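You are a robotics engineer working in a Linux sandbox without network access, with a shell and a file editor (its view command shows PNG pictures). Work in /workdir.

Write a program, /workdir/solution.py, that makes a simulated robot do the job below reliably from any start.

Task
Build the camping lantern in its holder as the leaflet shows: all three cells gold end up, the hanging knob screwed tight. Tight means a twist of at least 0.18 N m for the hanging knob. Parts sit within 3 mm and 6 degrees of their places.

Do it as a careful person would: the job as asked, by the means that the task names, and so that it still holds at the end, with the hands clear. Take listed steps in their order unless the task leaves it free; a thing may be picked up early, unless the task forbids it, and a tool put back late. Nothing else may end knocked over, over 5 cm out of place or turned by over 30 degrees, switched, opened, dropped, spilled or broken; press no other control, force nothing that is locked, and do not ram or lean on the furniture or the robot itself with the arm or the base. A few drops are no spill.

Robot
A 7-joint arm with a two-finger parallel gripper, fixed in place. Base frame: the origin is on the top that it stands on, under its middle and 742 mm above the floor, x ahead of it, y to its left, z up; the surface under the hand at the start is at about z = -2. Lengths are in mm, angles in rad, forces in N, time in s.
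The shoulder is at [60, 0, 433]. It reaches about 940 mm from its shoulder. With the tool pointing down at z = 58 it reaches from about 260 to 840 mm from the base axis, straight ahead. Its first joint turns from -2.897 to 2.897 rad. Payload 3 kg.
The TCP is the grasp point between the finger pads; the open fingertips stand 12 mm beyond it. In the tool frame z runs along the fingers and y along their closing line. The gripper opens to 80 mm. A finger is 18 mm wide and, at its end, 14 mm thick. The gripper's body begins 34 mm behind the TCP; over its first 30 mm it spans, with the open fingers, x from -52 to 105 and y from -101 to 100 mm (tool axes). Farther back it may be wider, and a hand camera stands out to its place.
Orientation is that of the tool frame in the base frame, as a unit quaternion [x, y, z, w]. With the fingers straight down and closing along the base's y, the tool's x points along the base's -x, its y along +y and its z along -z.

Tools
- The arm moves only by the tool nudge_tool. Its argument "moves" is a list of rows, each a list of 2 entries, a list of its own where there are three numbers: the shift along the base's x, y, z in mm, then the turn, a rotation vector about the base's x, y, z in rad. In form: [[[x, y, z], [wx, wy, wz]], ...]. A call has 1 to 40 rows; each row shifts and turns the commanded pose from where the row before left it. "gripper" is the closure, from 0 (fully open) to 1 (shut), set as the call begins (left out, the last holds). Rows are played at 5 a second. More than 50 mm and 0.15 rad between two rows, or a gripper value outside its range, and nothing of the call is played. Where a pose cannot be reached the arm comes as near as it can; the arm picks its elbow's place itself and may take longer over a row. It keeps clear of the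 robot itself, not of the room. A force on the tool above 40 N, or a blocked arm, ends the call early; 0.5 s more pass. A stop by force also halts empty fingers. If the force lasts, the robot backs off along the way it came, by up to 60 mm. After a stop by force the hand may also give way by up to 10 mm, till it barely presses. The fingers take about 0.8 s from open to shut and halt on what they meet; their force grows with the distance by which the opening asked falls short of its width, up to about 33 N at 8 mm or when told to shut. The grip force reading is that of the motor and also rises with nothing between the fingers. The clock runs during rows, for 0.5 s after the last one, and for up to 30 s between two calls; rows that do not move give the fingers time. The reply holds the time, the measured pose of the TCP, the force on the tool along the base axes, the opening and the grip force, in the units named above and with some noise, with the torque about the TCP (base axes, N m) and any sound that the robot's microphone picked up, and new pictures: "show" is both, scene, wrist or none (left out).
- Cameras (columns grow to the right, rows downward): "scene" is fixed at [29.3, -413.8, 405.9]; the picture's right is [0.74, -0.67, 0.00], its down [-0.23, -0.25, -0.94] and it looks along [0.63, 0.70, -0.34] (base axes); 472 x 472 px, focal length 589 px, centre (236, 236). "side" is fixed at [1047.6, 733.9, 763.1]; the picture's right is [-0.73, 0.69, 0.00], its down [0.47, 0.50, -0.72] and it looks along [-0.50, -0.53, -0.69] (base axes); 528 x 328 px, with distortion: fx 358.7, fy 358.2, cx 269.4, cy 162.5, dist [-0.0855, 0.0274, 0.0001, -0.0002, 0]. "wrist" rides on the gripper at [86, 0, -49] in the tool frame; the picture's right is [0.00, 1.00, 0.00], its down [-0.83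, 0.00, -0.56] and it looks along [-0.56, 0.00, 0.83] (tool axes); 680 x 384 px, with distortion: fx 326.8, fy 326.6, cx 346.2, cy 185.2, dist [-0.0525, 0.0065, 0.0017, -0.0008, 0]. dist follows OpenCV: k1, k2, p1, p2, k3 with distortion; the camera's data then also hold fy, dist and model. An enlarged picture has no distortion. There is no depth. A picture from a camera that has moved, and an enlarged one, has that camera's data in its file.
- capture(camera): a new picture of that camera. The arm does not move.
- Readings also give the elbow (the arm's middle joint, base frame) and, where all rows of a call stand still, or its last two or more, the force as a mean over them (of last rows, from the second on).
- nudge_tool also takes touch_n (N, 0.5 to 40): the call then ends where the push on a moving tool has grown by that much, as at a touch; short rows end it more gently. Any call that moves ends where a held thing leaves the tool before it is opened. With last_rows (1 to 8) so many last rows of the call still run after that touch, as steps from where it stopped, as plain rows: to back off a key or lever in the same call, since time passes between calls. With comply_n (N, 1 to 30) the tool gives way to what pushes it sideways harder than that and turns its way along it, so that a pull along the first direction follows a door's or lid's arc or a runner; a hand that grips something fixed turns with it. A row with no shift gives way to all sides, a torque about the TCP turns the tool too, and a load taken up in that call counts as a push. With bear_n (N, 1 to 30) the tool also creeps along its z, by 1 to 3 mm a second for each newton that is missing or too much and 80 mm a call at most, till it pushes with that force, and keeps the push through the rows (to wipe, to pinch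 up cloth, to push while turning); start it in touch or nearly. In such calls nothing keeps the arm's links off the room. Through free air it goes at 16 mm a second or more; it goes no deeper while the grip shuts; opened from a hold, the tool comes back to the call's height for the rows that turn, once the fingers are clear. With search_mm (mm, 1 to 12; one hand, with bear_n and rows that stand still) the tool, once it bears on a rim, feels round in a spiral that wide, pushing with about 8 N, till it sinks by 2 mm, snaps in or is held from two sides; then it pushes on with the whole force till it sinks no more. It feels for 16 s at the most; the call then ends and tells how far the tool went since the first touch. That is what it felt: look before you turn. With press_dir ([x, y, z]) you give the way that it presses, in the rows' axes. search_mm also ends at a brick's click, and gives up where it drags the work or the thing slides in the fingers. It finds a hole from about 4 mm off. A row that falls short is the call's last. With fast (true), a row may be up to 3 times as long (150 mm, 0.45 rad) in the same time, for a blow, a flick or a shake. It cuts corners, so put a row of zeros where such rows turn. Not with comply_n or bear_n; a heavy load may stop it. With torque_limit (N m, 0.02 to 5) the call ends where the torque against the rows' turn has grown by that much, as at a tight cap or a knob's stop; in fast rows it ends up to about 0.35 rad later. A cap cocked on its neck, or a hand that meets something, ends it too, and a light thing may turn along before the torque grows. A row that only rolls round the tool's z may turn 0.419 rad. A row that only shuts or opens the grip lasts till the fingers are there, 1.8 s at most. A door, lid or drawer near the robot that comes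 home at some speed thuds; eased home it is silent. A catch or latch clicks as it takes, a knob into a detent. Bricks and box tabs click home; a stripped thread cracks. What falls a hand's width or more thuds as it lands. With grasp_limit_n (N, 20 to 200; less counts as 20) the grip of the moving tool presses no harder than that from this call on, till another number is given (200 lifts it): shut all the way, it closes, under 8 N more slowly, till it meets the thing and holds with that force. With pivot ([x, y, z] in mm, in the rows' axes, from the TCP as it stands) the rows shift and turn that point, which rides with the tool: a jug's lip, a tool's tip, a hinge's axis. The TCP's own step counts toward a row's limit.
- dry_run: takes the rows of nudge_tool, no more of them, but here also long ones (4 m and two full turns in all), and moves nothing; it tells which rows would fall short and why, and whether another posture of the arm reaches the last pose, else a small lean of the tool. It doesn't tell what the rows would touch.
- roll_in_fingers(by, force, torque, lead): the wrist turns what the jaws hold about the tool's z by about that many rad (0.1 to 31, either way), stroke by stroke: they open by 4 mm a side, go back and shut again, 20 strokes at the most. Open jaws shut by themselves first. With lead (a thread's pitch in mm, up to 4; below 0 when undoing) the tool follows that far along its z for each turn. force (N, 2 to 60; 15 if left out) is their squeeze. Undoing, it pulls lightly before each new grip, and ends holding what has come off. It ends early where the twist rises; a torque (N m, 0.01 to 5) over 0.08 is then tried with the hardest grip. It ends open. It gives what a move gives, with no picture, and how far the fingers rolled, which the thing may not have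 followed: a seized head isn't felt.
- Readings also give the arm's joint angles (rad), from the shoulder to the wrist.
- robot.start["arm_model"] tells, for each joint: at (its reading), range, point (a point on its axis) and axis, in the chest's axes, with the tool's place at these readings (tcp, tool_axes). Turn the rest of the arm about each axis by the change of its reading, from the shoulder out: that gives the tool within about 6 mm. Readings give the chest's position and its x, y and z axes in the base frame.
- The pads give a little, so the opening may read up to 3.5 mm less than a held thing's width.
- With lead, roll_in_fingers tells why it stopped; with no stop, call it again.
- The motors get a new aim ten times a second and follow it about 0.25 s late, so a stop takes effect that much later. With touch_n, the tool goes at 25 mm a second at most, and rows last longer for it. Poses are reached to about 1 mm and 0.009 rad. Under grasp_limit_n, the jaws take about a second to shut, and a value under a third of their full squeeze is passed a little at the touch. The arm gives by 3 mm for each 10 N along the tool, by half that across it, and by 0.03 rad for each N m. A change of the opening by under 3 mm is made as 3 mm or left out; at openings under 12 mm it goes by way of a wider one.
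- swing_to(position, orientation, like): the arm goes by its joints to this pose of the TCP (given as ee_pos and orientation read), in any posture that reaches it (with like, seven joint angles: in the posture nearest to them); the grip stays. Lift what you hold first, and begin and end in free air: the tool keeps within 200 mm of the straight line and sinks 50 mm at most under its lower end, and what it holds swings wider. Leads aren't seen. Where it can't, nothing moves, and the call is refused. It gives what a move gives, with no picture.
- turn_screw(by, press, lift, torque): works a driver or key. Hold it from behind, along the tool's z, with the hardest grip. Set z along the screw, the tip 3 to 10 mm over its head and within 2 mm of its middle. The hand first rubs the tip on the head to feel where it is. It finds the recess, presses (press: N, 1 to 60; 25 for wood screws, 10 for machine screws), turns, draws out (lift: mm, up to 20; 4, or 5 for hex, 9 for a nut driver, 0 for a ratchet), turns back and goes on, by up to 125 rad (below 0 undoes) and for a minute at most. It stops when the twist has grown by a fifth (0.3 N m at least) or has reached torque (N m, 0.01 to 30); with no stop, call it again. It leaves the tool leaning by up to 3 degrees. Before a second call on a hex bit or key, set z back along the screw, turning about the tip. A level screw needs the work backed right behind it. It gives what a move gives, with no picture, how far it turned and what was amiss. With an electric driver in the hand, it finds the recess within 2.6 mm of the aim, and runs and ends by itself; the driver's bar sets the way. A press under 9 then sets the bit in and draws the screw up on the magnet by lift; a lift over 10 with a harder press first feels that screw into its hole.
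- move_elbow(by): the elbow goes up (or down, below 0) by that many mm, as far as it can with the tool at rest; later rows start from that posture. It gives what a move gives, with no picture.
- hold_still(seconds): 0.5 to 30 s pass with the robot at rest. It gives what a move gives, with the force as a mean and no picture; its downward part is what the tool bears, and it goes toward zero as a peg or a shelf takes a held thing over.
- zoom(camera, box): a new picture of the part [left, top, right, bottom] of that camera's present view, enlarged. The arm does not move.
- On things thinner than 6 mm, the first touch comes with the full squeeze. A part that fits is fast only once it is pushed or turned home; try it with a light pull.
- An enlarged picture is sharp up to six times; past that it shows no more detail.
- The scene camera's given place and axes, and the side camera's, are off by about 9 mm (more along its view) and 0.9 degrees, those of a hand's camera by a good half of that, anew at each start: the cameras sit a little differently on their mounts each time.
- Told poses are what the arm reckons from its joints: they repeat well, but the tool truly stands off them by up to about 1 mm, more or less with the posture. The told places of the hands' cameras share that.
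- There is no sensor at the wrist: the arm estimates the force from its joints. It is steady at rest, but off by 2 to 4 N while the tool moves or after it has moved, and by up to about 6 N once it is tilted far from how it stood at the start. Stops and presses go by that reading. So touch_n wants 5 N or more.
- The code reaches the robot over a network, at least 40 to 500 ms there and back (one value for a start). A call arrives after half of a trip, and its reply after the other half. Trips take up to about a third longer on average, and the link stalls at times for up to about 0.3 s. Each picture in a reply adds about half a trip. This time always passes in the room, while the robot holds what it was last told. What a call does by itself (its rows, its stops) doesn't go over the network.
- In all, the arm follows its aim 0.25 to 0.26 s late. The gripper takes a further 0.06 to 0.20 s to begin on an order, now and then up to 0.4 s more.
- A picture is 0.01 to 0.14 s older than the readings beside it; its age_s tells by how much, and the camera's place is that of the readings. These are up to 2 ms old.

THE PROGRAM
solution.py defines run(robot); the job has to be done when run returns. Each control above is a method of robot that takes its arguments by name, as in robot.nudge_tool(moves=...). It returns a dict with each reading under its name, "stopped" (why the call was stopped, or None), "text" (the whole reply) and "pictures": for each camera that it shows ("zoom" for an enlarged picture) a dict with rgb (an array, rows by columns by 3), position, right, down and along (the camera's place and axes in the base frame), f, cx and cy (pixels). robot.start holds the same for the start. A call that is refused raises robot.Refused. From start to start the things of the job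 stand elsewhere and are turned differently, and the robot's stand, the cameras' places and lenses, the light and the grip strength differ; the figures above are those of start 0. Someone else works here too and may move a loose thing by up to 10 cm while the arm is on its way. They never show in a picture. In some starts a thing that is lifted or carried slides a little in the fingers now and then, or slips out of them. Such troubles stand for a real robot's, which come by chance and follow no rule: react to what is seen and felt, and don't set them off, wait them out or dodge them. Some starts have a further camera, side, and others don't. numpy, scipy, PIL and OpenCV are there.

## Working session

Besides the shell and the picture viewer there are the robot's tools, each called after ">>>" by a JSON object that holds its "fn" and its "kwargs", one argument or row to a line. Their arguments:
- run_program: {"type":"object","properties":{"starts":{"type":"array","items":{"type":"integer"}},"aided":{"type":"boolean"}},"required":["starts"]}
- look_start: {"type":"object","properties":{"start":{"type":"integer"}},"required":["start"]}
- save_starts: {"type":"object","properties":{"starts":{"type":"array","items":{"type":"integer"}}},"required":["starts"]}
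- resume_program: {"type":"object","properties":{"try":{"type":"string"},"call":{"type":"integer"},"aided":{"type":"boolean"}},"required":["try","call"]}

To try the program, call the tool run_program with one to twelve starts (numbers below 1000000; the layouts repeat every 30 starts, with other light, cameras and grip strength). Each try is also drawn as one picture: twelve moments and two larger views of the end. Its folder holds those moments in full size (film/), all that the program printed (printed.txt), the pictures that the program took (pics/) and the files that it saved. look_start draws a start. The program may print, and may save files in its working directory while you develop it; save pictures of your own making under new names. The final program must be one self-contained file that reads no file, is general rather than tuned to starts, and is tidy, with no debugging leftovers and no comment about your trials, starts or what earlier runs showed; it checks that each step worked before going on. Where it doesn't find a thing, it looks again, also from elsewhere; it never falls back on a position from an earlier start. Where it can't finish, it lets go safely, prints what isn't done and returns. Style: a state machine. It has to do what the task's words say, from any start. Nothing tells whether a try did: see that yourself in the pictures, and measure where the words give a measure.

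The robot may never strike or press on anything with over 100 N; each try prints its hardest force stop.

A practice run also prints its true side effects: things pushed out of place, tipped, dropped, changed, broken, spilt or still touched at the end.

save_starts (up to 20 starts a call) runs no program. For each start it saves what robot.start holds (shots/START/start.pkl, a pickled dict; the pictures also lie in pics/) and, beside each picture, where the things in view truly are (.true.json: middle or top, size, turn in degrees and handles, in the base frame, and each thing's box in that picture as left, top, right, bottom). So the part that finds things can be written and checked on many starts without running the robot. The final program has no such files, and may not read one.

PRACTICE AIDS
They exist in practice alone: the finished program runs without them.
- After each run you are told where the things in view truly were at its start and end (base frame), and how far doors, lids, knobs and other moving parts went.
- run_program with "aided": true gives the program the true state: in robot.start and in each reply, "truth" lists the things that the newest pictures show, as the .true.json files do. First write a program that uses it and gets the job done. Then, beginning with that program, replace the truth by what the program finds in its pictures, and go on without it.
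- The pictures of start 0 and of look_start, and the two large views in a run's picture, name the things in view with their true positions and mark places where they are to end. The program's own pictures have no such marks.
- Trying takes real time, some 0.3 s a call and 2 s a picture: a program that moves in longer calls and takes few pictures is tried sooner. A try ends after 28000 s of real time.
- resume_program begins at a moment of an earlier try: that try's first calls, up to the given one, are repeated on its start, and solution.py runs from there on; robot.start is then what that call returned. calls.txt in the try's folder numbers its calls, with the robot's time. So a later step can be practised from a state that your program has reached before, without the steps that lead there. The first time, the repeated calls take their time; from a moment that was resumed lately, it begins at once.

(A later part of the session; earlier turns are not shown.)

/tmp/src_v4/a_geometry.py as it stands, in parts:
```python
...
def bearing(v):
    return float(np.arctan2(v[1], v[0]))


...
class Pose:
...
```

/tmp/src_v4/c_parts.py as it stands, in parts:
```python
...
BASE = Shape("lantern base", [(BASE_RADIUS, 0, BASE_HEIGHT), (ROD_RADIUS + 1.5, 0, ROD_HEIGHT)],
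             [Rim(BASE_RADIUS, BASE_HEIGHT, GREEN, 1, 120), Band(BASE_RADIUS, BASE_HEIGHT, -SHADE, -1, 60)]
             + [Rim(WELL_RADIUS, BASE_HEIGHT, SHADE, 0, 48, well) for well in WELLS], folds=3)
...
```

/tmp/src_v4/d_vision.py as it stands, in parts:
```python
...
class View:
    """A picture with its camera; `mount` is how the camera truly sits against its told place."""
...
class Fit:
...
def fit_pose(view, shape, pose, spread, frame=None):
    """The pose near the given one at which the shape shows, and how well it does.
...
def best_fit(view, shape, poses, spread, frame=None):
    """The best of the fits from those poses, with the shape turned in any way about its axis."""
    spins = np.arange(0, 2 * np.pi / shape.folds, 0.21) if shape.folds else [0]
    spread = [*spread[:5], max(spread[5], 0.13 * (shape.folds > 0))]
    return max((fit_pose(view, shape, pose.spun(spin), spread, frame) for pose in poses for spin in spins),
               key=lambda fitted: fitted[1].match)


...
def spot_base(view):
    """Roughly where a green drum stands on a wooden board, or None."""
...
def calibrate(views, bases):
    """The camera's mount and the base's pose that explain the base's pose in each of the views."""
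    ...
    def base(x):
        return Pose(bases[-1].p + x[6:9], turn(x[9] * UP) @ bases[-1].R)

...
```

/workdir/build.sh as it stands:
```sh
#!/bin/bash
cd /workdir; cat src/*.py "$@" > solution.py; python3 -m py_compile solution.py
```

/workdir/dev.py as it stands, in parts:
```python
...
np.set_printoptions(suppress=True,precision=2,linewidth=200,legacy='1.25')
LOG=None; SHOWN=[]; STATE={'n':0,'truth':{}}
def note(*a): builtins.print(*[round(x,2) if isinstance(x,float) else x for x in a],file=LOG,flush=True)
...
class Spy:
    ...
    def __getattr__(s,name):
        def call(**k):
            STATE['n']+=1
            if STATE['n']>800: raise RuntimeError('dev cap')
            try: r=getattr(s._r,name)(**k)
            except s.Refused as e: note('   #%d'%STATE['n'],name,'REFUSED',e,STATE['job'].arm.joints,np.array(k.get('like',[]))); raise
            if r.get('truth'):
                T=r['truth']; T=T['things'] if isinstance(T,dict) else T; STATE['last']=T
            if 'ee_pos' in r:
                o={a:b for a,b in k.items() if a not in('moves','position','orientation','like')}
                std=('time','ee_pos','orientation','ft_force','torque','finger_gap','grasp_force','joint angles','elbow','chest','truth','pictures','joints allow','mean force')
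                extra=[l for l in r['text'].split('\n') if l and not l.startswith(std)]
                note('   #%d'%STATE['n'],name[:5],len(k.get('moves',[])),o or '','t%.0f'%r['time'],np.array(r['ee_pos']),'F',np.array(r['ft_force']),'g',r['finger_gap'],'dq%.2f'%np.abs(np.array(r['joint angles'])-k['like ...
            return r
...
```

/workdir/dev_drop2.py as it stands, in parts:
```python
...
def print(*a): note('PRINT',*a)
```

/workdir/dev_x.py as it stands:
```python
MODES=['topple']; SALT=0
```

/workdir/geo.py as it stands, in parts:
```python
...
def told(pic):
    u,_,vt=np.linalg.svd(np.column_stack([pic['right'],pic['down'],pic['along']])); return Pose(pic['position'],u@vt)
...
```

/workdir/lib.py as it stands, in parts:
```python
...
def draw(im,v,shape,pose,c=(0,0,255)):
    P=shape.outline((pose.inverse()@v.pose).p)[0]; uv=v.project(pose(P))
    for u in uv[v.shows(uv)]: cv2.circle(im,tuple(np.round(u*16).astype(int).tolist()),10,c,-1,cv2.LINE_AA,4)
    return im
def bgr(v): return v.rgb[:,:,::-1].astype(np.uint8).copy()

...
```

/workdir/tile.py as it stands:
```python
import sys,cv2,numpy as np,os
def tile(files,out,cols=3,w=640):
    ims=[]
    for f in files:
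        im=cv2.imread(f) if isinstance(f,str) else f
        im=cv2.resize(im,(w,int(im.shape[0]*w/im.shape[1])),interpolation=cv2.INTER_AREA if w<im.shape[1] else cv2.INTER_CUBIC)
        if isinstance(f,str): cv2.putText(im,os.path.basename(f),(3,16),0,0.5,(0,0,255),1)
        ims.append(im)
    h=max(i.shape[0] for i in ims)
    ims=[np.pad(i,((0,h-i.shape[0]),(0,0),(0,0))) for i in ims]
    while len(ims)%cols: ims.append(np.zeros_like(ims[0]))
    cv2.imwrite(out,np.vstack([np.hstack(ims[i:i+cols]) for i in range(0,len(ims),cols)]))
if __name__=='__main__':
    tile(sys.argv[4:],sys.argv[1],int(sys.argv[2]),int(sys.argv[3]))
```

>>> {"fn": "run_program", "kwargs": {
  "starts": [54,55,56,57,58,59]
}}

```text
start 54: the program ran to its end; ended at 1320 s after 511 calls; force stops 0; side effects: none; picture: runs/027_start54/film.png
truly, at the start (base frame, mm): large cell middle [152.0, 655.0, 15.0], turned -120.0 degrees; large cell middle [387.0, 733.0, 15.0], turned -170.0 degrees; large cell middle [330.0, 637.0, 15.0], turned -140.0 degrees; lamp deck middle [283.0, 751.0, 35.0], turned -33.0 degrees; diffuser tube middle [433.0, 611.0, 24.0], turned -77.0 degrees; lantern globe middle [189.0, 408.0, 25.0], turned 8.0 degrees; lantern hood middle [41.0, 600.0, 0.0], turned -149.0 degrees; hanging knob middle [55.0, 479.0, 7.0], turned -158.0 degrees; lantern leaflet middle [494.0, 328.0, 123.0], turned -129.0 degrees; lantern base middle [256.0, 563.0, 84.0], turned -133.0 degrees
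truly, at the end (base frame, mm): large cell middle [250.0, 542.0, 35.0], turned -85.0 degrees; large cell middle [387.0, 733.0, 15.0], turned -170.0 degrees; large cell middle [330.0, 637.0, 15.0], turned -140.0 degrees; lamp deck middle [283.0, 751.0, 35.0], turned -33.0 degrees; diffuser tube middle [433.0, 611.0, 24.0], turned -77.0 degrees; lantern globe middle [189.0, 408.0, 25.0], turned 8.0 degrees; lantern hood middle [41.0, 600.0, 0.0], turned -149.0 degrees; hanging knob middle [55.0, 479.0, 7.0], turned -158.0 degrees; lantern base middle [255.0, 563.0, 84.0], turned -133.0 degrees; lantern leaflet middle [494.0, 328.0, 123.0], turned -129.0 degrees
grip: the cell is no longer where it was
grip: the cell is no longer where it was
grip: the cell is no longer where it was
verify: the cell is not in its place
grip: the cell is no longer where it was
grip: the cell is no longer where it was
grip: the cell is no longer where it was
grip: the cell is no longer where it was
grip: the cell is no longer where it was
grip: the cell is no longer where it was
grip: the cell is no longer where it was
grip: the cell is no longer where it was
Not done: cell, cell, cell, lamp deck, diffuser tube, globe, hood, hanging knob

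start 55: the program ran to its end; ended at 639 s after 266 calls; force stops 0; side effects: none; picture: runs/027_start55/film.png
truly, at the start (base frame, mm): large cell middle [665.0, 34.0, 21.0], turned -72.0 degrees; large cell middle [320.0, 190.0, 21.0], turned 9.0 degrees; large cell middle [323.0, 84.0, 21.0], turned 125.0 degrees; lamp deck middle [542.0, 231.0, 41.0], turned -109.0 degrees; diffuser tube middle [635.0, 287.0, 29.0], turned 1.0 degrees; lantern globe middle [544.0, -80.0, 31.0], turned 166.0 degrees; lantern hood middle [798.0, 154.0, 6.0], turned -103.0 degrees; hanging knob middle [620.0, -42.0, 13.0], turned 90.0 degrees; lantern base middle [451.0, 113.0, 89.0], turned 3.0 degrees
truly, at the end (base frame, mm): large cell middle [432.0, 123.0, 41.0], turned 68.0 degrees; large cell middle [452.0, 92.0, 41.0], turned -114.0 degrees; large cell middle [469.0, 124.0, 41.0], turned -115.0 degrees; lamp deck middle [451.0, 113.0, 95.0], turned -125.0 degrees; diffuser tube middle [452.0, 113.0, 105.0], turned -14.0 degrees; lantern globe middle [452.0, 113.0, 107.0], turned -165.0 degrees; lantern hood middle [451.0, 113.0, 152.0], turned -104.0 degrees; hanging knob middle [451.0, 113.0, 179.0], turned 70.0 degrees; lantern base middle [451.0, 113.0, 89.0], turned 2.0 degrees; lantern leaflet middle [434.0, 462.0, 129.0], turned 3.0 degrees
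The lantern is built.

start 56: the program ran to its end; ended at 617 s after 267 calls; force stops 0; side effects: none; picture: runs/027_start56/film.png
truly, at the start (base frame, mm): large cell middle [496.0, 61.0, 15.0], turned -57.0 degrees; large cell middle [413.0, 342.0, 15.0], turned 126.0 degrees; large cell middle [476.0, 318.0, 15.0], turned 1.0 degrees; lamp deck middle [187.0, 138.0, 35.0], turned -133.0 degrees; diffuser tube middle [685.0, 267.0, 24.0], turned 125.0 degrees; lantern globe middle [684.0, 346.0, 25.0], turned -143.0 degrees; lantern hood middle [663.0, 79.0, 0.0], turned 78.0 degrees; hanging knob middle [799.0, 129.0, 7.0], turned 73.0 degrees; lantern base middle [546.0, 222.0, 84.0], turned 6.0 degrees
truly, at the end (base frame, mm): large cell middle [526.0, 230.0, 35.0], turned 139.0 degrees; large cell middle [548.0, 201.0, 35.0], turned 42.0 degrees; large cell middle [563.0, 234.0, 35.0], turned -33.0 degrees; lamp deck middle [546.0, 221.0, 89.0], turned 78.0 degrees; diffuser tube middle [545.0, 221.0, 99.0], turned 126.0 degrees; lantern globe middle [546.0, 220.0, 101.0], turned -142.0 degrees; lantern hood middle [546.0, 221.0, 146.0], turned 94.0 degrees; hanging knob middle [546.0, 222.0, 173.0], turned 55.0 degrees; lantern base middle [546.0, 222.0, 84.0], turned 7.0 degrees
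The lantern is built.

start 57: the program ran to its end; ended at 669 s after 259 calls; force stops 0; side effects: none; picture: runs/027_start57/film.png
truly, at the start (base frame, mm): large cell middle [677.0, 130.0, 19.0], turned -166.0 degrees; large cell middle [828.0, 141.0, 19.0], turned 122.0 degrees; large cell middle [734.0, 183.0, 19.0], turned -166.0 degrees; lamp deck middle [676.0, 301.0, 39.0], turned -12.0 degrees; diffuser tube middle [533.0, 413.0, 28.0], turned 77.0 degrees; lantern globe middle [428.0, 75.0, 29.0], turned 108.0 degrees; lantern hood middle [269.0, 67.0, 4.0], turned -158.0 degrees; hanging knob middle [362.0, 176.0, 11.0], turned -113.0 degrees; lantern base middle [571.0, 191.0, 88.0], turned -178.0 degrees
truly, at the end (base frame, mm): large cell middle [570.0, 211.0, 39.0], turned -30.0 degrees; large cell middle [553.0, 179.0, 39.0], turned 108.0 degrees; large cell middle [589.0, 181.0, 39.0], turned -133.0 degrees; lamp deck middle [571.0, 191.0, 93.0], turned -11.0 degrees; diffuser tube middle [571.0, 191.0, 104.0], turned 64.0 degrees; lantern globe middle [570.0, 191.0, 105.0], turned 124.0 degrees; lantern hood middle [571.0, 190.0, 150.0], turned -51.0 degrees; hanging knob middle [571.0, 191.0, 177.0], turned -162.0 degrees; lantern base middle [571.0, 191.0, 88.0], turned -177.0 degrees
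The lantern is built.

start 58: the program ran to its end; ended at 1280 s after 539 calls; force stops 0; side effects: none; picture: runs/027_start58/film.png
truly, at the start (base frame, mm): large cell middle [565.0, 514.0, 16.0], turned 33.0 degrees; large cell middle [714.0, 298.0, 16.0], turned 111.0 degrees; large cell middle [657.0, 384.0, 16.0], turned -56.0 degrees; lamp deck middle [662.0, 481.0, 36.0], turned -109.0 degrees; diffuser tube middle [358.0, 423.0, 24.0], turned 61.0 degrees; lantern globe middle [310.0, 248.0, 26.0], turned 127.0 degrees; lantern hood middle [560.0, 215.0, 1.0], turned 117.0 degrees; hanging knob middle [274.0, 474.0, 8.0], turned 150.0 degrees; lantern base middle [518.0, 366.0, 84.0], turned -176.0 degrees; lantern leaflet middle [525.0, 29.0, 124.0], turned -176.0 degrees
truly, at the end (base frame, mm): large cell middle [538.0, 357.0, 36.0], turned -144.0 degrees; large cell middle [500.0, 354.0, 36.0], turned 47.0 degrees; large cell middle [516.0, 387.0, 36.0], turned 97.0 degrees; lamp deck middle [518.0, 367.0, 90.0], turned -109.0 degrees; diffuser tube middle [518.0, 367.0, 100.0], turned 46.0 degrees; lantern globe middle [518.0, 366.0, 102.0], turned 127.0 degrees; lantern hood middle [519.0, 366.0, 147.0], turned 134.0 degrees; hanging knob middle [244.0, 444.0, 3.0], turned -5.0 degrees; lantern leaflet middle [525.0, 29.0, 124.0], turned -176.0 degrees
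carry: a swing ended early (the held thing left the tool; the commanded pose is now the measured one)
grip: the hanging knob is no longer where it was
survey: no hanging knob is to be seen
grip: the hanging knob is no longer where it was
grip: the hanging knob is no longer where it was
survey: no hanging knob is to be seen
Not done: hanging knob

start 59: the program ran to its end; ended at 775 s after 300 calls; force stops 1, the hardest at 40 N; side effects: none; picture: runs/027_start59/film.png
truly, at the start (base frame, mm): large cell middle [355.0, 189.0, 16.0], turned -138.0 degrees; large cell middle [692.0, 373.0, 16.0], turned 60.0 degrees; large cell middle [585.0, 225.0, 16.0], turned 58.0 degrees; lamp deck middle [806.0, 349.0, 36.0], turned -101.0 degrees; diffuser tube middle [547.0, 444.0, 24.0], turned 142.0 degrees; lantern globe middle [483.0, 135.0, 26.0], turned 160.0 degrees; lantern hood middle [322.0, 336.0, 1.0], turned 4.0 degrees; hanging knob middle [246.0, 399.0, 8.0], turned -18.0 degrees
truly, at the end (base frame, mm): large cell middle [505.0, 325.0, 36.0], turned -57.0 degrees; large cell middle [541.0, 318.0, 36.0], turned -64.0 degrees; large cell middle [517.0, 291.0, 36.0], turned 92.0 degrees; lamp deck middle [521.0, 312.0, 90.0], turned 173.0 degrees; diffuser tube middle [520.0, 312.0, 100.0], turned 126.0 degrees; lantern globe middle [521.0, 313.0, 102.0], turned 144.0 degrees; lantern hood middle [521.0, 312.0, 147.0], turned -11.0 degrees; hanging knob middle [521.0, 311.0, 174.0], turned -101.0 degrees; lantern base middle [521.0, 311.0, 84.0], turned -131.0 degrees
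grip: the hanging knob is no longer where it was
The lantern is built.
```

```bash
cd /workdir && ls runs/027_start54 runs/027_start54/pics | head -60; sed -n 1,110p runs/027_start54/calls.txt | cut -c1-110
```

```text
runs/027_start54:
calls.txt
film
film.png
pics
printed.txt
solution.py

runs/027_start54/pics:
000_scene.json
000_scene.png
000_side.json
000_side.png
000_wrist.json
000_wrist.png
003_zoom.json
003_zoom.png
004_zoom.json
004_zoom.png
008_zoom.json
008_zoom.png
011_zoom.json
011_zoom.png
015_zoom.json
015_zoom.png
021_zoom.json
021_zoom.png
026_zoom.json
026_zoom.png
031_zoom.json
031_zoom.png
036_zoom.json
036_zoom.png
038_zoom.json
038_zoom.png
042_zoom.json
042_zoom.png
043_zoom.json
043_zoom.png
044_zoom.json
044_zoom.png
045_zoom.json
045_zoom.png
046_zoom.json
046_zoom.png
047_zoom.json
047_zoom.png
048_zoom.json
048_zoom.png
049_zoom.json
049_zoom.png
050_zoom.json
050_zoom.png
054_zoom.json
054_zoom.png
061_zoom.json
061_zoom.png
067_zoom.json
067_zoom.png
068_zoom.json
1 2.0 s swing_to
2 4.4 s swing_to
3 4.5 s zoom
4 4.6 s zoom
5 7.0 s swing_to
6 7.8 s swing_to
7 7.9 s zoom
8 9.0 s swing_to
9 11.5 s swing_to
10 11.6 s zoom
11 14.2 s swing_to
12 15.1 s swing_to
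13 15.2 s zoom
14 16.3 s swing_to
15 18.0 s swing_to
16 19.7 s swing_to
17 20.5 s swing_to
18 20.6 s zoom
19 21.7 s swing_to
20 23.7 s swing_to
21 25.6 s swing_to
22 25.7 s zoom
23 28.5 s swing_to
24 30.6 s swing_to
25 32.7 s swing_to
26 32.8 s zoom
27 35.4 s swing_to
28 37.5 s swing_to
29 39.7 s swing_to
30 39.8 s zoom
31 42.8 s swing_to
32 42.9 s zoom
33 45.1 s nudge_tool
34 46.2 s swing_to
35 46.3 s zoom
36 46.7 s zoom
37 47.0 s zoom
38 47.2 s zoom
39 47.7 s zoom
40 48.2 s zoom
41 48.5 s zoom
42 49.0 s zoom
43 49.5 s zoom
44 55.4 s nudge_tool
45 58.6 s swing_to
46 58.7 s zoom
47 61.4 s nudge_tool
48 63.6 s swing_to
49 65.8 s swing_to
50 69.5 s nudge_tool
51 69.6 s zoom
52 71.1 s nudge_tool
53 72.5 s nudge_tool
54 75.2 s swing_to
55 77.4 s swing_to
56 77.5 s zoom
57 78.2 s zoom
58 83.9 s nudge_tool
59 86.8 s swing_to
60 86.9 s zoom
61 89.2 s nudge_tool
62 91.4 s swing_to
63 93.5 s swing_to
64 97.3 s nudge_tool
65 97.4 s zoom
66 98.9 s nudge_tool
67 100.2 s nudge_tool
68 102.9 s swing_to
69 105.0 s swing_to
70 105.1 s zoom
71 105.8 s zoom
72 111.2 s nudge_tool
73 114.0 s swing_to
74 114.1 s zoom
75 116.5 s nudge_tool
76 118.6 s swing_to
77 120.8 s swing_to
78 124.5 s nudge_tool
79 124.6 s zoom
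80 126.1 s nudge_tool
81 127.5 s nudge_tool
82 130.2 s swing_to
83 132.3 s swing_to
84 132.4 s zoom
85 133.2 s zoom
86 138.8 s nudge_tool
87 141.7 s swing_to
88 141.7 s zoom
89 144.1 s nudge_tool
90 146.2 s swing_to
91 148.4 s swing_to
92 152.1 s nudge_tool
93 152.2 s zoom
94 153.7 s nudge_tool
95 155.5 s nudge_tool
96 157.4 s nudge_tool
97 159.4 s nudge_tool
98 159.4 s zoom
99 161.4 s swing_to
100 163.6 s swing_to
101 166.5 s swing_to
102 167.7 s swing_to
103 167.7 s zoom
104 171.3 s nudge_tool
105 171.3 s zoom
106 172.6 s nudge_tool
107 176.8 s nudge_tool
108 178.0 s nudge_tool
109 179.5 s nudge_tool
110 179.6 s zoom
```

View /workdir/runs/027_start54/film.png

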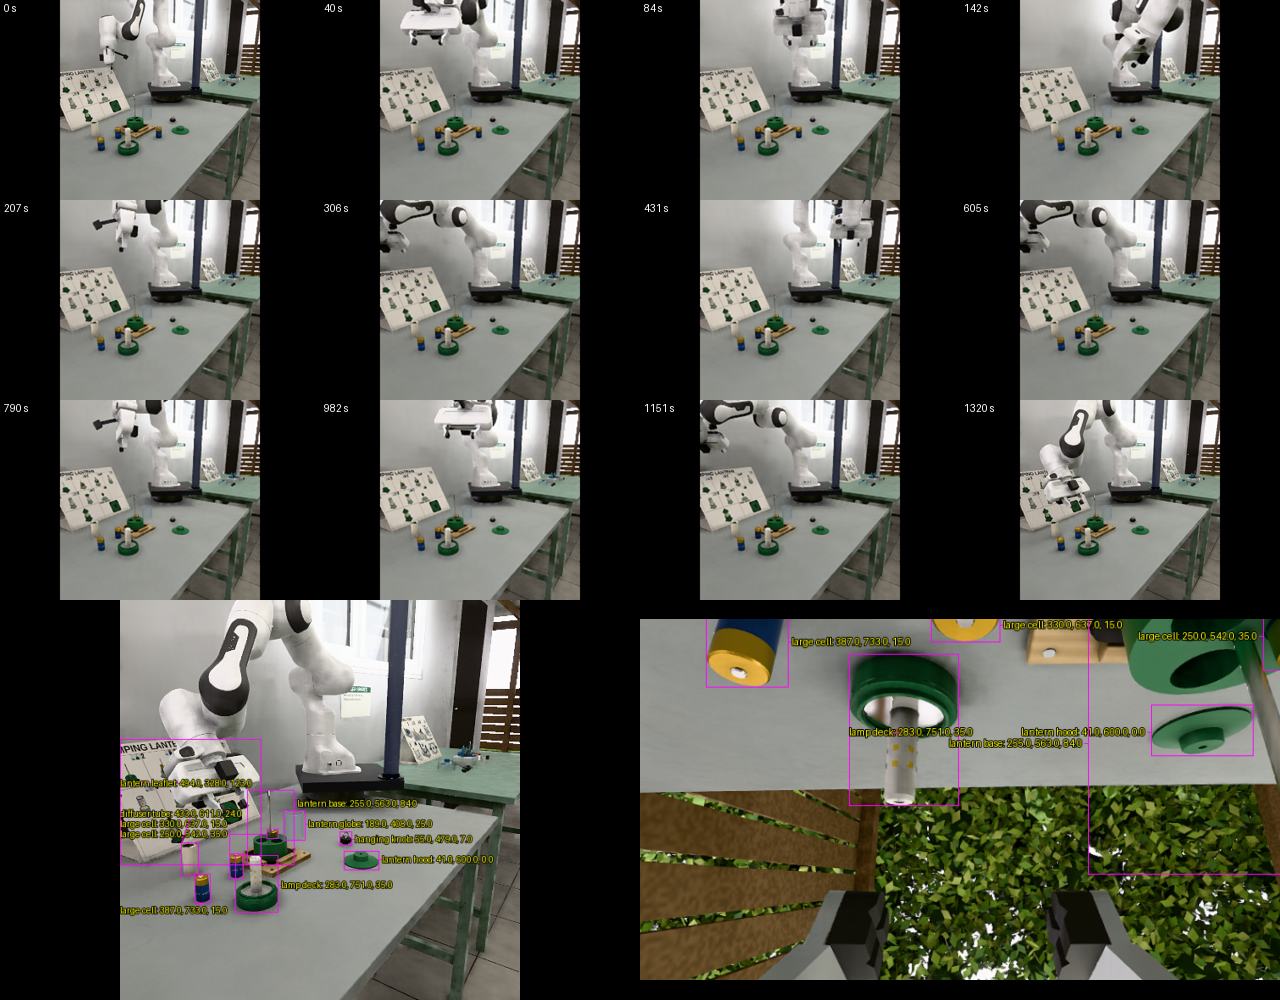

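```bash
cd /workdir && ls runs/027_start54/pics/*zoom.png | head -48 | xargs python3 tile.py /tmp/o.jpg 8 240; ls runs/027_start54/pics/*zoom.png | head -48 | xargs -n1 basename | tr '\n' ' '
```

```text
003_zoom.png 004_zoom.png 008_zoom.png 011_zoom.png 015_zoom.png 021_zoom.png 026_zoom.png 031_zoom.png 036_zoom.png 038_zoom.png 042_zoom.png 043_zoom.png 044_zoom.png 045_zoom.png 046_zoom.png 047_zoom.png 048_zoom.png 049_zoom.png 050_zoom.png 054_zoom.png 061_zoom.png 067_zoom.png 068_zoom.png 072_zoom.png 079_zoom.png 085_zoom.png 086_zoom.png 090_zoom.png 096_zoom.png 102_zoom.png 103_zoom.png 108_zoom.png 114_zoom.png 119_zoom.png 125_zoom.png 128_zoom.png 133_zoom.png 139_zoom.png 142_zoom.png 144_zoom.png 149_zoom.png 154_zoom.png 156_zoom.png 160_zoom.png 162_zoom.png 167_zoom.png 170_zoom.png 174_zoom.png 
```

View /tmp/o.jpg

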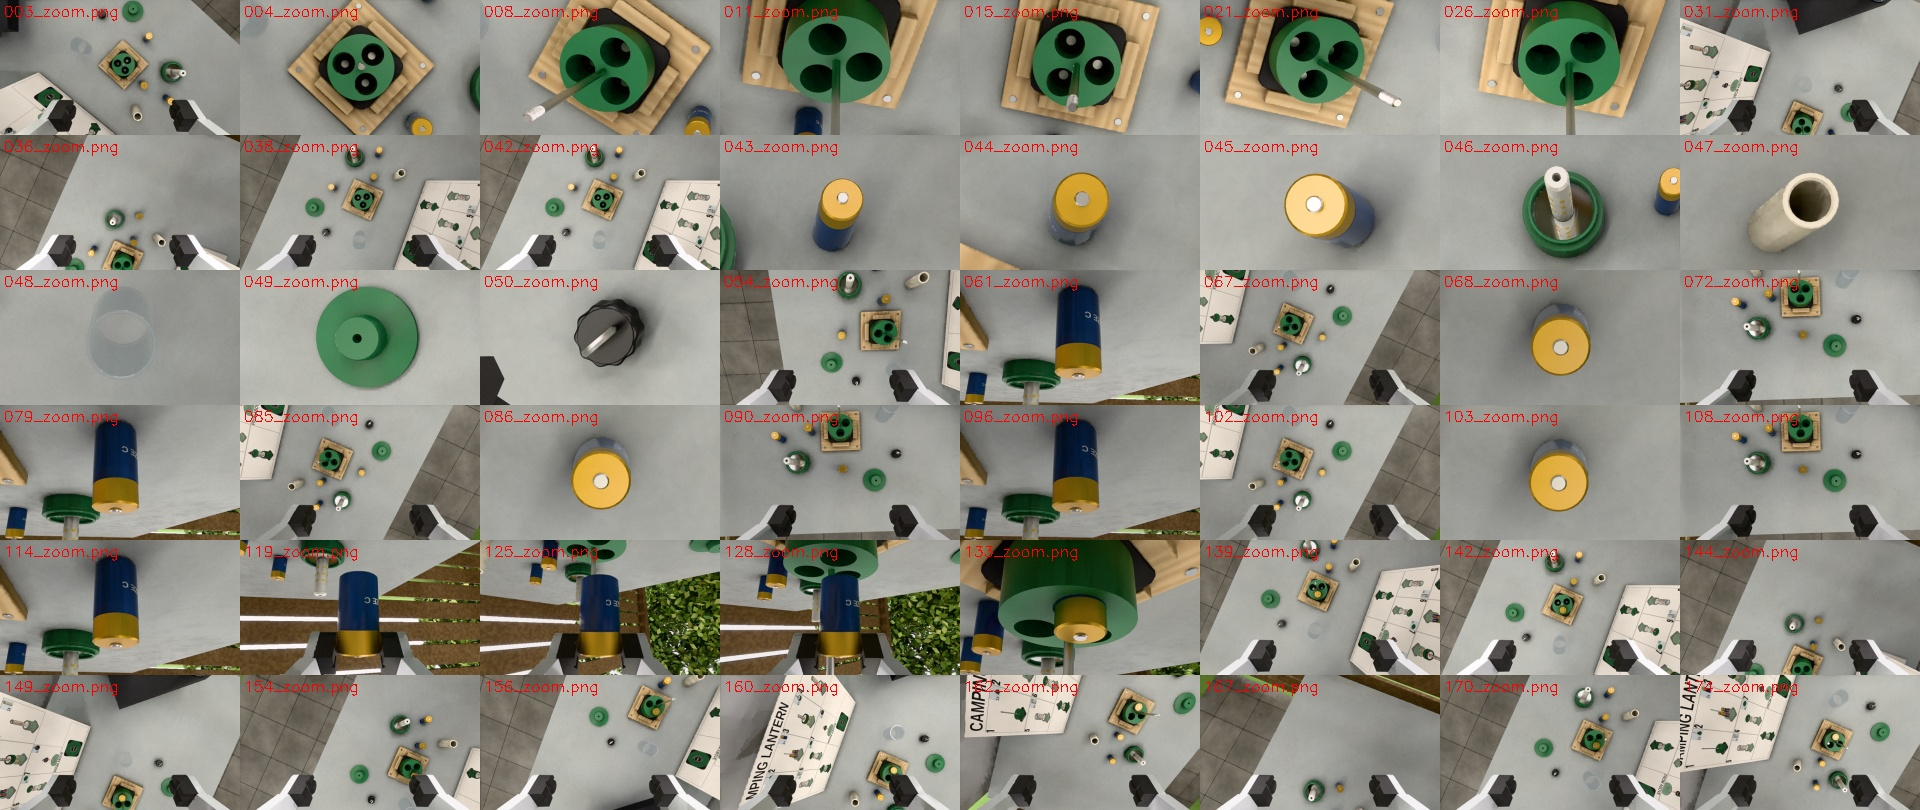

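```bash
cd /workdir && sed -i 's/>800: raise/>CAP: raise/; s/^LOG=None;/CAP=800; LOG=None;/' dev.py && echo "CAP=140" > dev_x.py && ./build.sh dev.py dev_x.py
```

```text
(no output)
```

>>> {"fn": "run_program", "kwargs": {
  "starts": [54],
  "aided": true
}}

```text
start 54: the program ran to its end; ended at 229 s after 140 calls; force stops 0; side effects: hl deck is still touched; picture: runs/028_start54/film.png
truly, at the start (base frame, mm): large cell middle [152.0, 655.0, 15.0], turned -120.0 degrees; large cell middle [387.0, 733.0, 15.0], turned -170.0 degrees; large cell middle [330.0, 637.0, 15.0], turned -140.0 degrees; lamp deck middle [283.0, 751.0, 35.0], turned -33.0 degrees; diffuser tube middle [433.0, 611.0, 24.0], turned -77.0 degrees; lantern globe middle [189.0, 408.0, 25.0], turned 8.0 degrees; lantern hood middle [41.0, 600.0, 0.0], turned -149.0 degrees; hanging knob middle [55.0, 479.0, 7.0], turned -158.0 degrees; lantern leaflet middle [494.0, 328.0, 123.0], turned -129.0 degrees; lantern base middle [256.0, 563.0, 84.0], turned -133.0 degrees
truly, at the end (base frame, mm): large cell middle [251.0, 541.0, 35.0], turned -80.0 degrees; large cell middle [276.0, 568.0, 35.0], turned -96.0 degrees; large cell middle [240.0, 576.0, 35.0], turned 13.0 degrees; lamp deck middle [256.0, 562.0, 235.0], turned -33.0 degrees; diffuser tube middle [433.0, 611.0, 24.0], turned -77.0 degrees; lantern globe middle [189.0, 408.0, 25.0], turned 8.0 degrees; lantern hood middle [41.0, 600.0, 0.0], turned -149.0 degrees; hanging knob middle [55.0, 479.0, 7.0], turned -158.0 degrees; lantern base middle [256.0, 562.0, 84.0], turned -133.0 degrees; lantern leaflet middle [494.0, 328.0, 123.0], turned -129.0 degrees
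3, in carry
    if not self.check_hold():
           ~~~~~~~~~~~~~~~^^
  File "solution.py", line 1418, in check_hold
    seen = self.scout.held_pose(self.part.kind, self.held)
  File "solution.py", line 1328, in held_pose
    view = self.arm.picture(np.vstack(Part(kind, self.arm.pose @ held).hulls(14)))
  File "solution.py", line 1222, in picture
    reply = self.robot.zoom(camera="wrist", box=[int(v) for v in (*low, *high)])
  File "solution.py", line 1684, in call
    if STATE['n']>CAP: raise RuntimeError('dev cap')
                       ^^^^^^^^^^^^^^^^^^^^^^^^^^^^^
RuntimeError: dev cap
```

```bash
cd /workdir && grep -vE '^   #|route' runs/028_start54/log.txt | cut -c1-170 | head -70; grep -h '^CAL' runs/02[34]*/log.txt | cut -c1-120; cat t_edges.py
```

```text
STATE find_holder
  see 4 lantern base [253.24 564.84   0.88] d(fwd,left,up) [-1.76 -0.15  0.88] tilt [0. 0.] m1.00 w0.98 s1.00
  calview 0.98
  calview 1.0
  calview 0.98
  calview 0.97
  calview 0.99
CAL [-0.75  4.28  9.92] [ 4.31 -3.19  0.37] [255.84 562.72 -10.05] 0.98
STATE find_leaflet
LEAFLET [493.25 326.37 -10.05]
STATE survey
  see 36 cell [388.28 732.84 -11.18] d(fwd,left,up) [-0.19 -0.31 -1.13] tilt [0. 0.] m0.82 w0.44 s1.00
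FOUND cell [388.28 732.84 -10.05] 0.0
  see 37 cell [331.3  637.12 -10.28] d(fwd,left,up) [-0.49  0.13 -0.23] tilt [0. 0.] m0.66 w0.19 s1.00
FOUND cell [331.3  637.12 -10.05] 0.0
  see 38 cell [153.53 654.13  -9.99] d(fwd,left,up) [-0.26  0.13  0.06] tilt [0. 0.] m0.83 w0.59 s1.00
FOUND cell [153.53 654.13 -10.05] 0.0
  see 39 lamp deck [283.83 751.08 -10.25] d(fwd,left,up) [ 0.65  0.02 -0.2 ] tilt [0. 0.] m0.97 w0.92 s1.00
FOUND lamp deck [283.83 751.08 -10.05] 0.0
  see 40 diffuser tube [433.88 611.22 -10.37] d(fwd,left,up) [ 0.27 -0.62 -0.31] tilt [0. 0.] m0.97 w0.94 s1.00
FOUND diffuser tube [433.88 611.22 -10.05] 0.0
  see 41 globe [190.15 408.18  -9.78] d(fwd,left,up) [-0.89 -0.27  0.27] tilt [0. 0.] m0.90 w0.77 s1.00
FOUND globe [190.15 408.18 -10.05] 0.0
  see 42 hood [ 41.96 599.9  -11.76] d(fwd,left,up) [-0.37 -0.46 -1.71] tilt [0. 0.] m1.00 w1.00 s1.00
FOUND hood [ 41.96 599.9  -10.05] 0.0
  see 43 hanging knob [ 56.03 478.51 -11.28] d(fwd,left,up) [ 0.12 -1.18 -1.23] tilt [0. 0.] m0.92 w0.91 s1.00
FOUND hanging knob [ 56.03 478.51 -10.05] 0.0
STATE choose
CHOOSE cell [(4.7, 0), (3.5, 0), (3.1, 0)] 3.0 0
STATE inspect
STATE grip
GRIP cell [152.9  654.01 -10.05] [1.05 0.7 ] 3.06 [ 1.87  0.84 -0.29  2.04  0.66 -0.34 -0.  ]
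  see 51 cell [153.61 654.99 -10.3 ] d(fwd,left,up) [ 1.21 -0.12 -0.24] tilt [0. 0.] m0.94 w0.85 s1.00
  hold steady 0.93
  see 56 cell [153.72 653.93 100.14] d(fwd,left,up) [ 0.32 -0.5  -0.03] tilt [-0.01  0.01] m0.93 w0.81 s0.76
STATE carry
FIT cell 3.06 0 [ 1.2   0.47 -0.01  2.26  2.11  0.4  -2.59]
  hold steady 0.88
  hold slid 0.90
  see 61 cell [257.49 504.51 103.74] d(fwd,left,up) [ 0.    0.04 -0.02] tilt [-0.13 -0.05] m0.88 w0.73 s0.76
STATE insert
  hold steady 0.92
  hold slid 0.91
  see 63 cell [250.37 541.92  57.4 ] d(fwd,left,up) [-0.1  -0.03 -0.02] tilt [-0.11 -0.07] m0.92 w0.76 s0.76
  DOWN cell [-0.39  0.41  2.35]
STATE release
STATE verify
  see 68 cell [250.92 542.89   9.82] d(fwd,left,up) [ 0.65  0.07 -0.12] tilt [0. 0.] m0.71 w0.06 s0.89
VERIFY cell -0.12
STATE choose
CHOOSE cell [(4.6, 0), (3.3, 0)] 3.24 0
STATE inspect
STATE grip
GRIP cell [330.1  636.94 -10.05] [2.36 0.7 ] 3.35 [ 0.95  0.83  0.13  1.67  0.98  0.73 -2.11]
  see 80 cell [330.01 638.4  -10.31] d(fwd,left,up) [ 1.1  -0.97 -0.26] tilt [0. 0.] m0.91 w0.76 s1.00
  hold steady 0.98
  see 85 cell [330.1  637.14  99.91] d(fwd,left,up) [ 0.41 -0.62 -0.17] tilt [-0.04  0.02] m0.98 w0.93 s0.76
STATE carry
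FIT cell 3.12 0 [ 1.33  1.11  0.13  1.04 -0.41  1.65 -3.5 ]
  hold steady 0.99
  see 90 cell [228.39 614.15 103.66] d(fwd,left,up) [ 0.16 -0.05 -0.07] tilt [-0.11  0.01] m0.99 w0.96 s0.76
STATE insert
  hold steady 1.00
  see 92 cell [241.05 577.13  57.9 ] d(fwd,left,up) [-0.14 -0.05 -0.03] tilt [-0.14  0.01] m1.00 w1.00 s0.75
  DOWN cell [ 0.3   0.07 32.74]
  SEARCH cell [-0.24 -0.74  2.73]
STATE release
STATE verify
  see 98 cell [240.64 575.83  10.15] d(fwd,left,up) [ 1.21 -0.25  0.21] tilt [0. 0.] m0.63 w0.03 s0.88
VERIFY cell 0.21
CAL [-1.16 -6.02 10.6 ] [-2.46  4.99  2.9 ] [602.12 215.82  -8.94] 0.99
CAL [-8.51 -0.24  3.92] [-0.54 -0.49 -0.47] [528.18 134.79  -7.11] 0.99
CAL [-4.93 -2.83  7.56] [8.53 3.17 0.67] [117.  535.8  -4.8] 0.99
CAL [ 2.44 -2.5   1.85] [-4.98 -2.14  1.97] [557.61 225.69  -1.34] 0.98
CAL [ 0.52  0.39 -2.09] [-9.46  7.47  2.66] [506.46 191.8   -2.45] 0.98
CAL [ 0.96 -4.33  2.74] [-3.54  3.32  4.01] [ 525.17 -209.37   -2.56] 0.99
CAL [ 0.51  3.24 -4.26] [ 2.87 -3.07 -3.55] [327.96 463.12  -6.79] 0.99
CAL [2.2  1.69 7.47] [-0.78  3.47  8.  ] [469.39 251.49  -8.19] 0.98
CAL [-0.28  3.51 -3.68] [-8.19 -2.6   2.08] [337.43 493.39  -8.48] 0.98
CAL [-5.59  1.24 -0.52] [ 1.93 -0.85 -6.32] [495.01 124.28  -1.18] 0.99
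CAL [-0.61  0.01 -6.1 ] [ 1.67  7.26 -1.91] [223.27 513.88  -3.01] 0.98
CAL [-0.14 -9.47  0.7 ] [ 3.3  -1.31 11.17] [595.31 228.7   -6.31] 0.91
CAL [ 5.74 -1.14 -8.32] [ 0.78  6.57 -1.71] [484.2  291.6   -5.54] 0.98
CAL [0.29 1.88 1.47] [-5.23  6.73 -5.64] [198.53 514.67  -5.72] 0.98
CAL [ 1.56 -0.74 -2.82] [-5.89  5.12 -5.2 ] [191.61 535.98  -9.24] 0.98
CAL [ 6.03 -2.16  5.47] [-1.05  2.53  0.28] [465.58 275.71  -4.3 ] 0.98
CAL [-1.07  5.46 -1.59] [-2.48  5.19  1.49] [448.08 272.28  -5.38] 0.98
CAL [-2.8  -0.86 -1.9 ] [-6.13 -8.22  0.63] [570.38 130.54  -3.06] 0.98
CAL [ 1.2   2.61 -8.95] [ 8.85  0.94 -6.77] [240.85 557.23  -6.85] 0.98
CAL [-6.69  0.09 -6.84] [ 7.65  3.61 -4.1 ] [436.2  284.81  -8.54] 0.98
CAL [-0.34  0.25  6.26] [ 4.02 -8.52  0.57] [440.58 283.56  -8.84] 0.98
CAL [-1.22 -2.78  2.72] [-5.99 -0.63  3.25] [512.85 163.33  -9.51] 0.9
CAL [-1.87  2.07  4.72] [ 1.31  2.08 -5.25] [ 172.13 -501.72   -0.97] 0.98
CAL [-1.51  3.77 -9.93] [ 9.01 -5.17 -1.78] [305.92 407.06  -9.73] 0.98
from lib import *
def edge_report(kind,entries,spread=[1.5,1.5,1,0,0,0],use='prior'):
    ims=[]
    for run,e in entries:
        v=unpack(e['view']); pose,fit=best_fit(v,kind,[Pose(*e[use])],spread)
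        t=Trace(v,kind,v.pose.inverse()@pose,1.5); off,st=t.peaks()
        print(run,e['n'],'m%.2f'%fit.match,(pose.p-e[use][0]),' '.join('%d:%+.2f/%.1f'%(k,np.median(off[t.number==k])/t.scale,np.median(st[t.number==k])) for k in np.unique(t.number)))
        ims.append(draw(bgr(v),v,kind,pose))
    return ims
def shown(run,name=None,ns=None):
    return [(run,e) for e in pickle.load(open(f'/workdir/runs/{run}/data.pkl','rb'))['shown'] if (name is None or e['name']==name) and (ns is None or e['n'] in ns)]
if __name__=='__main__':
    KNOB.edges[:]=[Rim(15.3, 5.4, SHADE, -1, 100, lobes=10, swell=0.6),Rim(15.35, 14.9, DARK, 1, 100, lobes=10, swell=0.6),Rim(9,0,SHADE,-1,48),Wall(9,1.5,4,SHADE,4),Wall(15.4,7,13,SHADE,6)]
    E=shown('020_start3',KNOB.name,(256,260,264,266,268,296,300,304,311))
    held=Pose(*E[1][1]['tool']).inverse()@Pose(*E[1][1]['prior'])
    for r,e in E[2:5]: P=Pose(*e['tool'])@held; e['prior']=(P.p,P.R)
    E[-1][1]['prior']=E[-1][1]['pose']
    tile(edge_report(KNOB,E),'/tmp/o.jpg',3,520)
```

```bash
cd /workdir && cat > t_cal2.py <<'E'
from lib import *
def load(run,n,mount=None):
    f=f'/workdir/runs/{run}/pics/{n}_zoom.json'; j=json.load(open(f)); j['rgb']=cv2.imread(f[:-4]+'png')[:,:,::-1]; return View(j,mount)
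def names(run): return [os.path.basename(f)[:3] for f in sorted(glob.glob(f'/workdir/runs/{run}/pics/*_zoom.json'))]
if __name__=='__main__':
  for run in sys.argv[1:]:
    N=names(run); V=[load(run,n) for n in N[:7]]
    place=spot_base(V[0]); base,fit=best_fit(V[1],BASE,[Pose(place)],[16,16,20,0,0,0]); print(run,place,base.p,bearing(base.R[:,0]),fit.match)
    views,bases=[V[1]],[base]
    for v in V[2:]:
        seen,fit=fit_pose(v,BASE,base,[16,16,16,0,0,.13]); print('  ',seen.p,round(bearing(seen.R[:,0]),3),round(fit.match,2))
        if fit.match>.5: views.append(v); bases.append(seen)
    m,b,fit=calibrate(views,bases); print(fit.x[:3],fit.x[3:6]*1000,b.p,fit.match)
    ims=[]
    for v,s in zip(views,bases):
        im=draw(bgr(v),v,BASE,s,(255,0,0)); v.pose=v.told@m; ims.append(draw(im,v,BASE,b))
    tile(ims,'/tmp/o.jpg',3,600)
E
python3 t_cal2.py 028_start54 027_start54
```

```text
028_start54 [255. 565.   0.] [253.24 564.84   0.88] -0.22758611419079774 0.9962121212121212
   [250.55 565.02  -2.52] -0.227 0.98
   [250.24 556.88  -4.18] -0.227 1.0
   [251.97 559.26  -0.96] -0.227 0.98
   [259.86 557.92  -1.9 ] -0.227 0.97
   [260.65 567.75  -3.8 ] -0.227 0.99
[-0.75  4.28  9.92] [ 4.31 -3.19  0.37] [255.84 562.72 -10.05] 0.9798850574712644
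027_start54 [255. 565.   0.] [251.62 565.34   1.23] -0.22747715382977948 0.9923664122137404
   [250.53 564.63  -2.77] -0.227 0.98
   [250.06 556.78  -4.35] -0.225 1.0
   [251.75 559.43  -1.6 ] -0.227 0.97
   [259.78 557.6   -1.81] -0.226 0.97
   [261.21 567.92  -3.49] -0.227 0.98
[-1.24  1.92  7.96] [-5.88 -2.27  1.18] [255.77 562.62  -7.79] 0.9727011494252874
```

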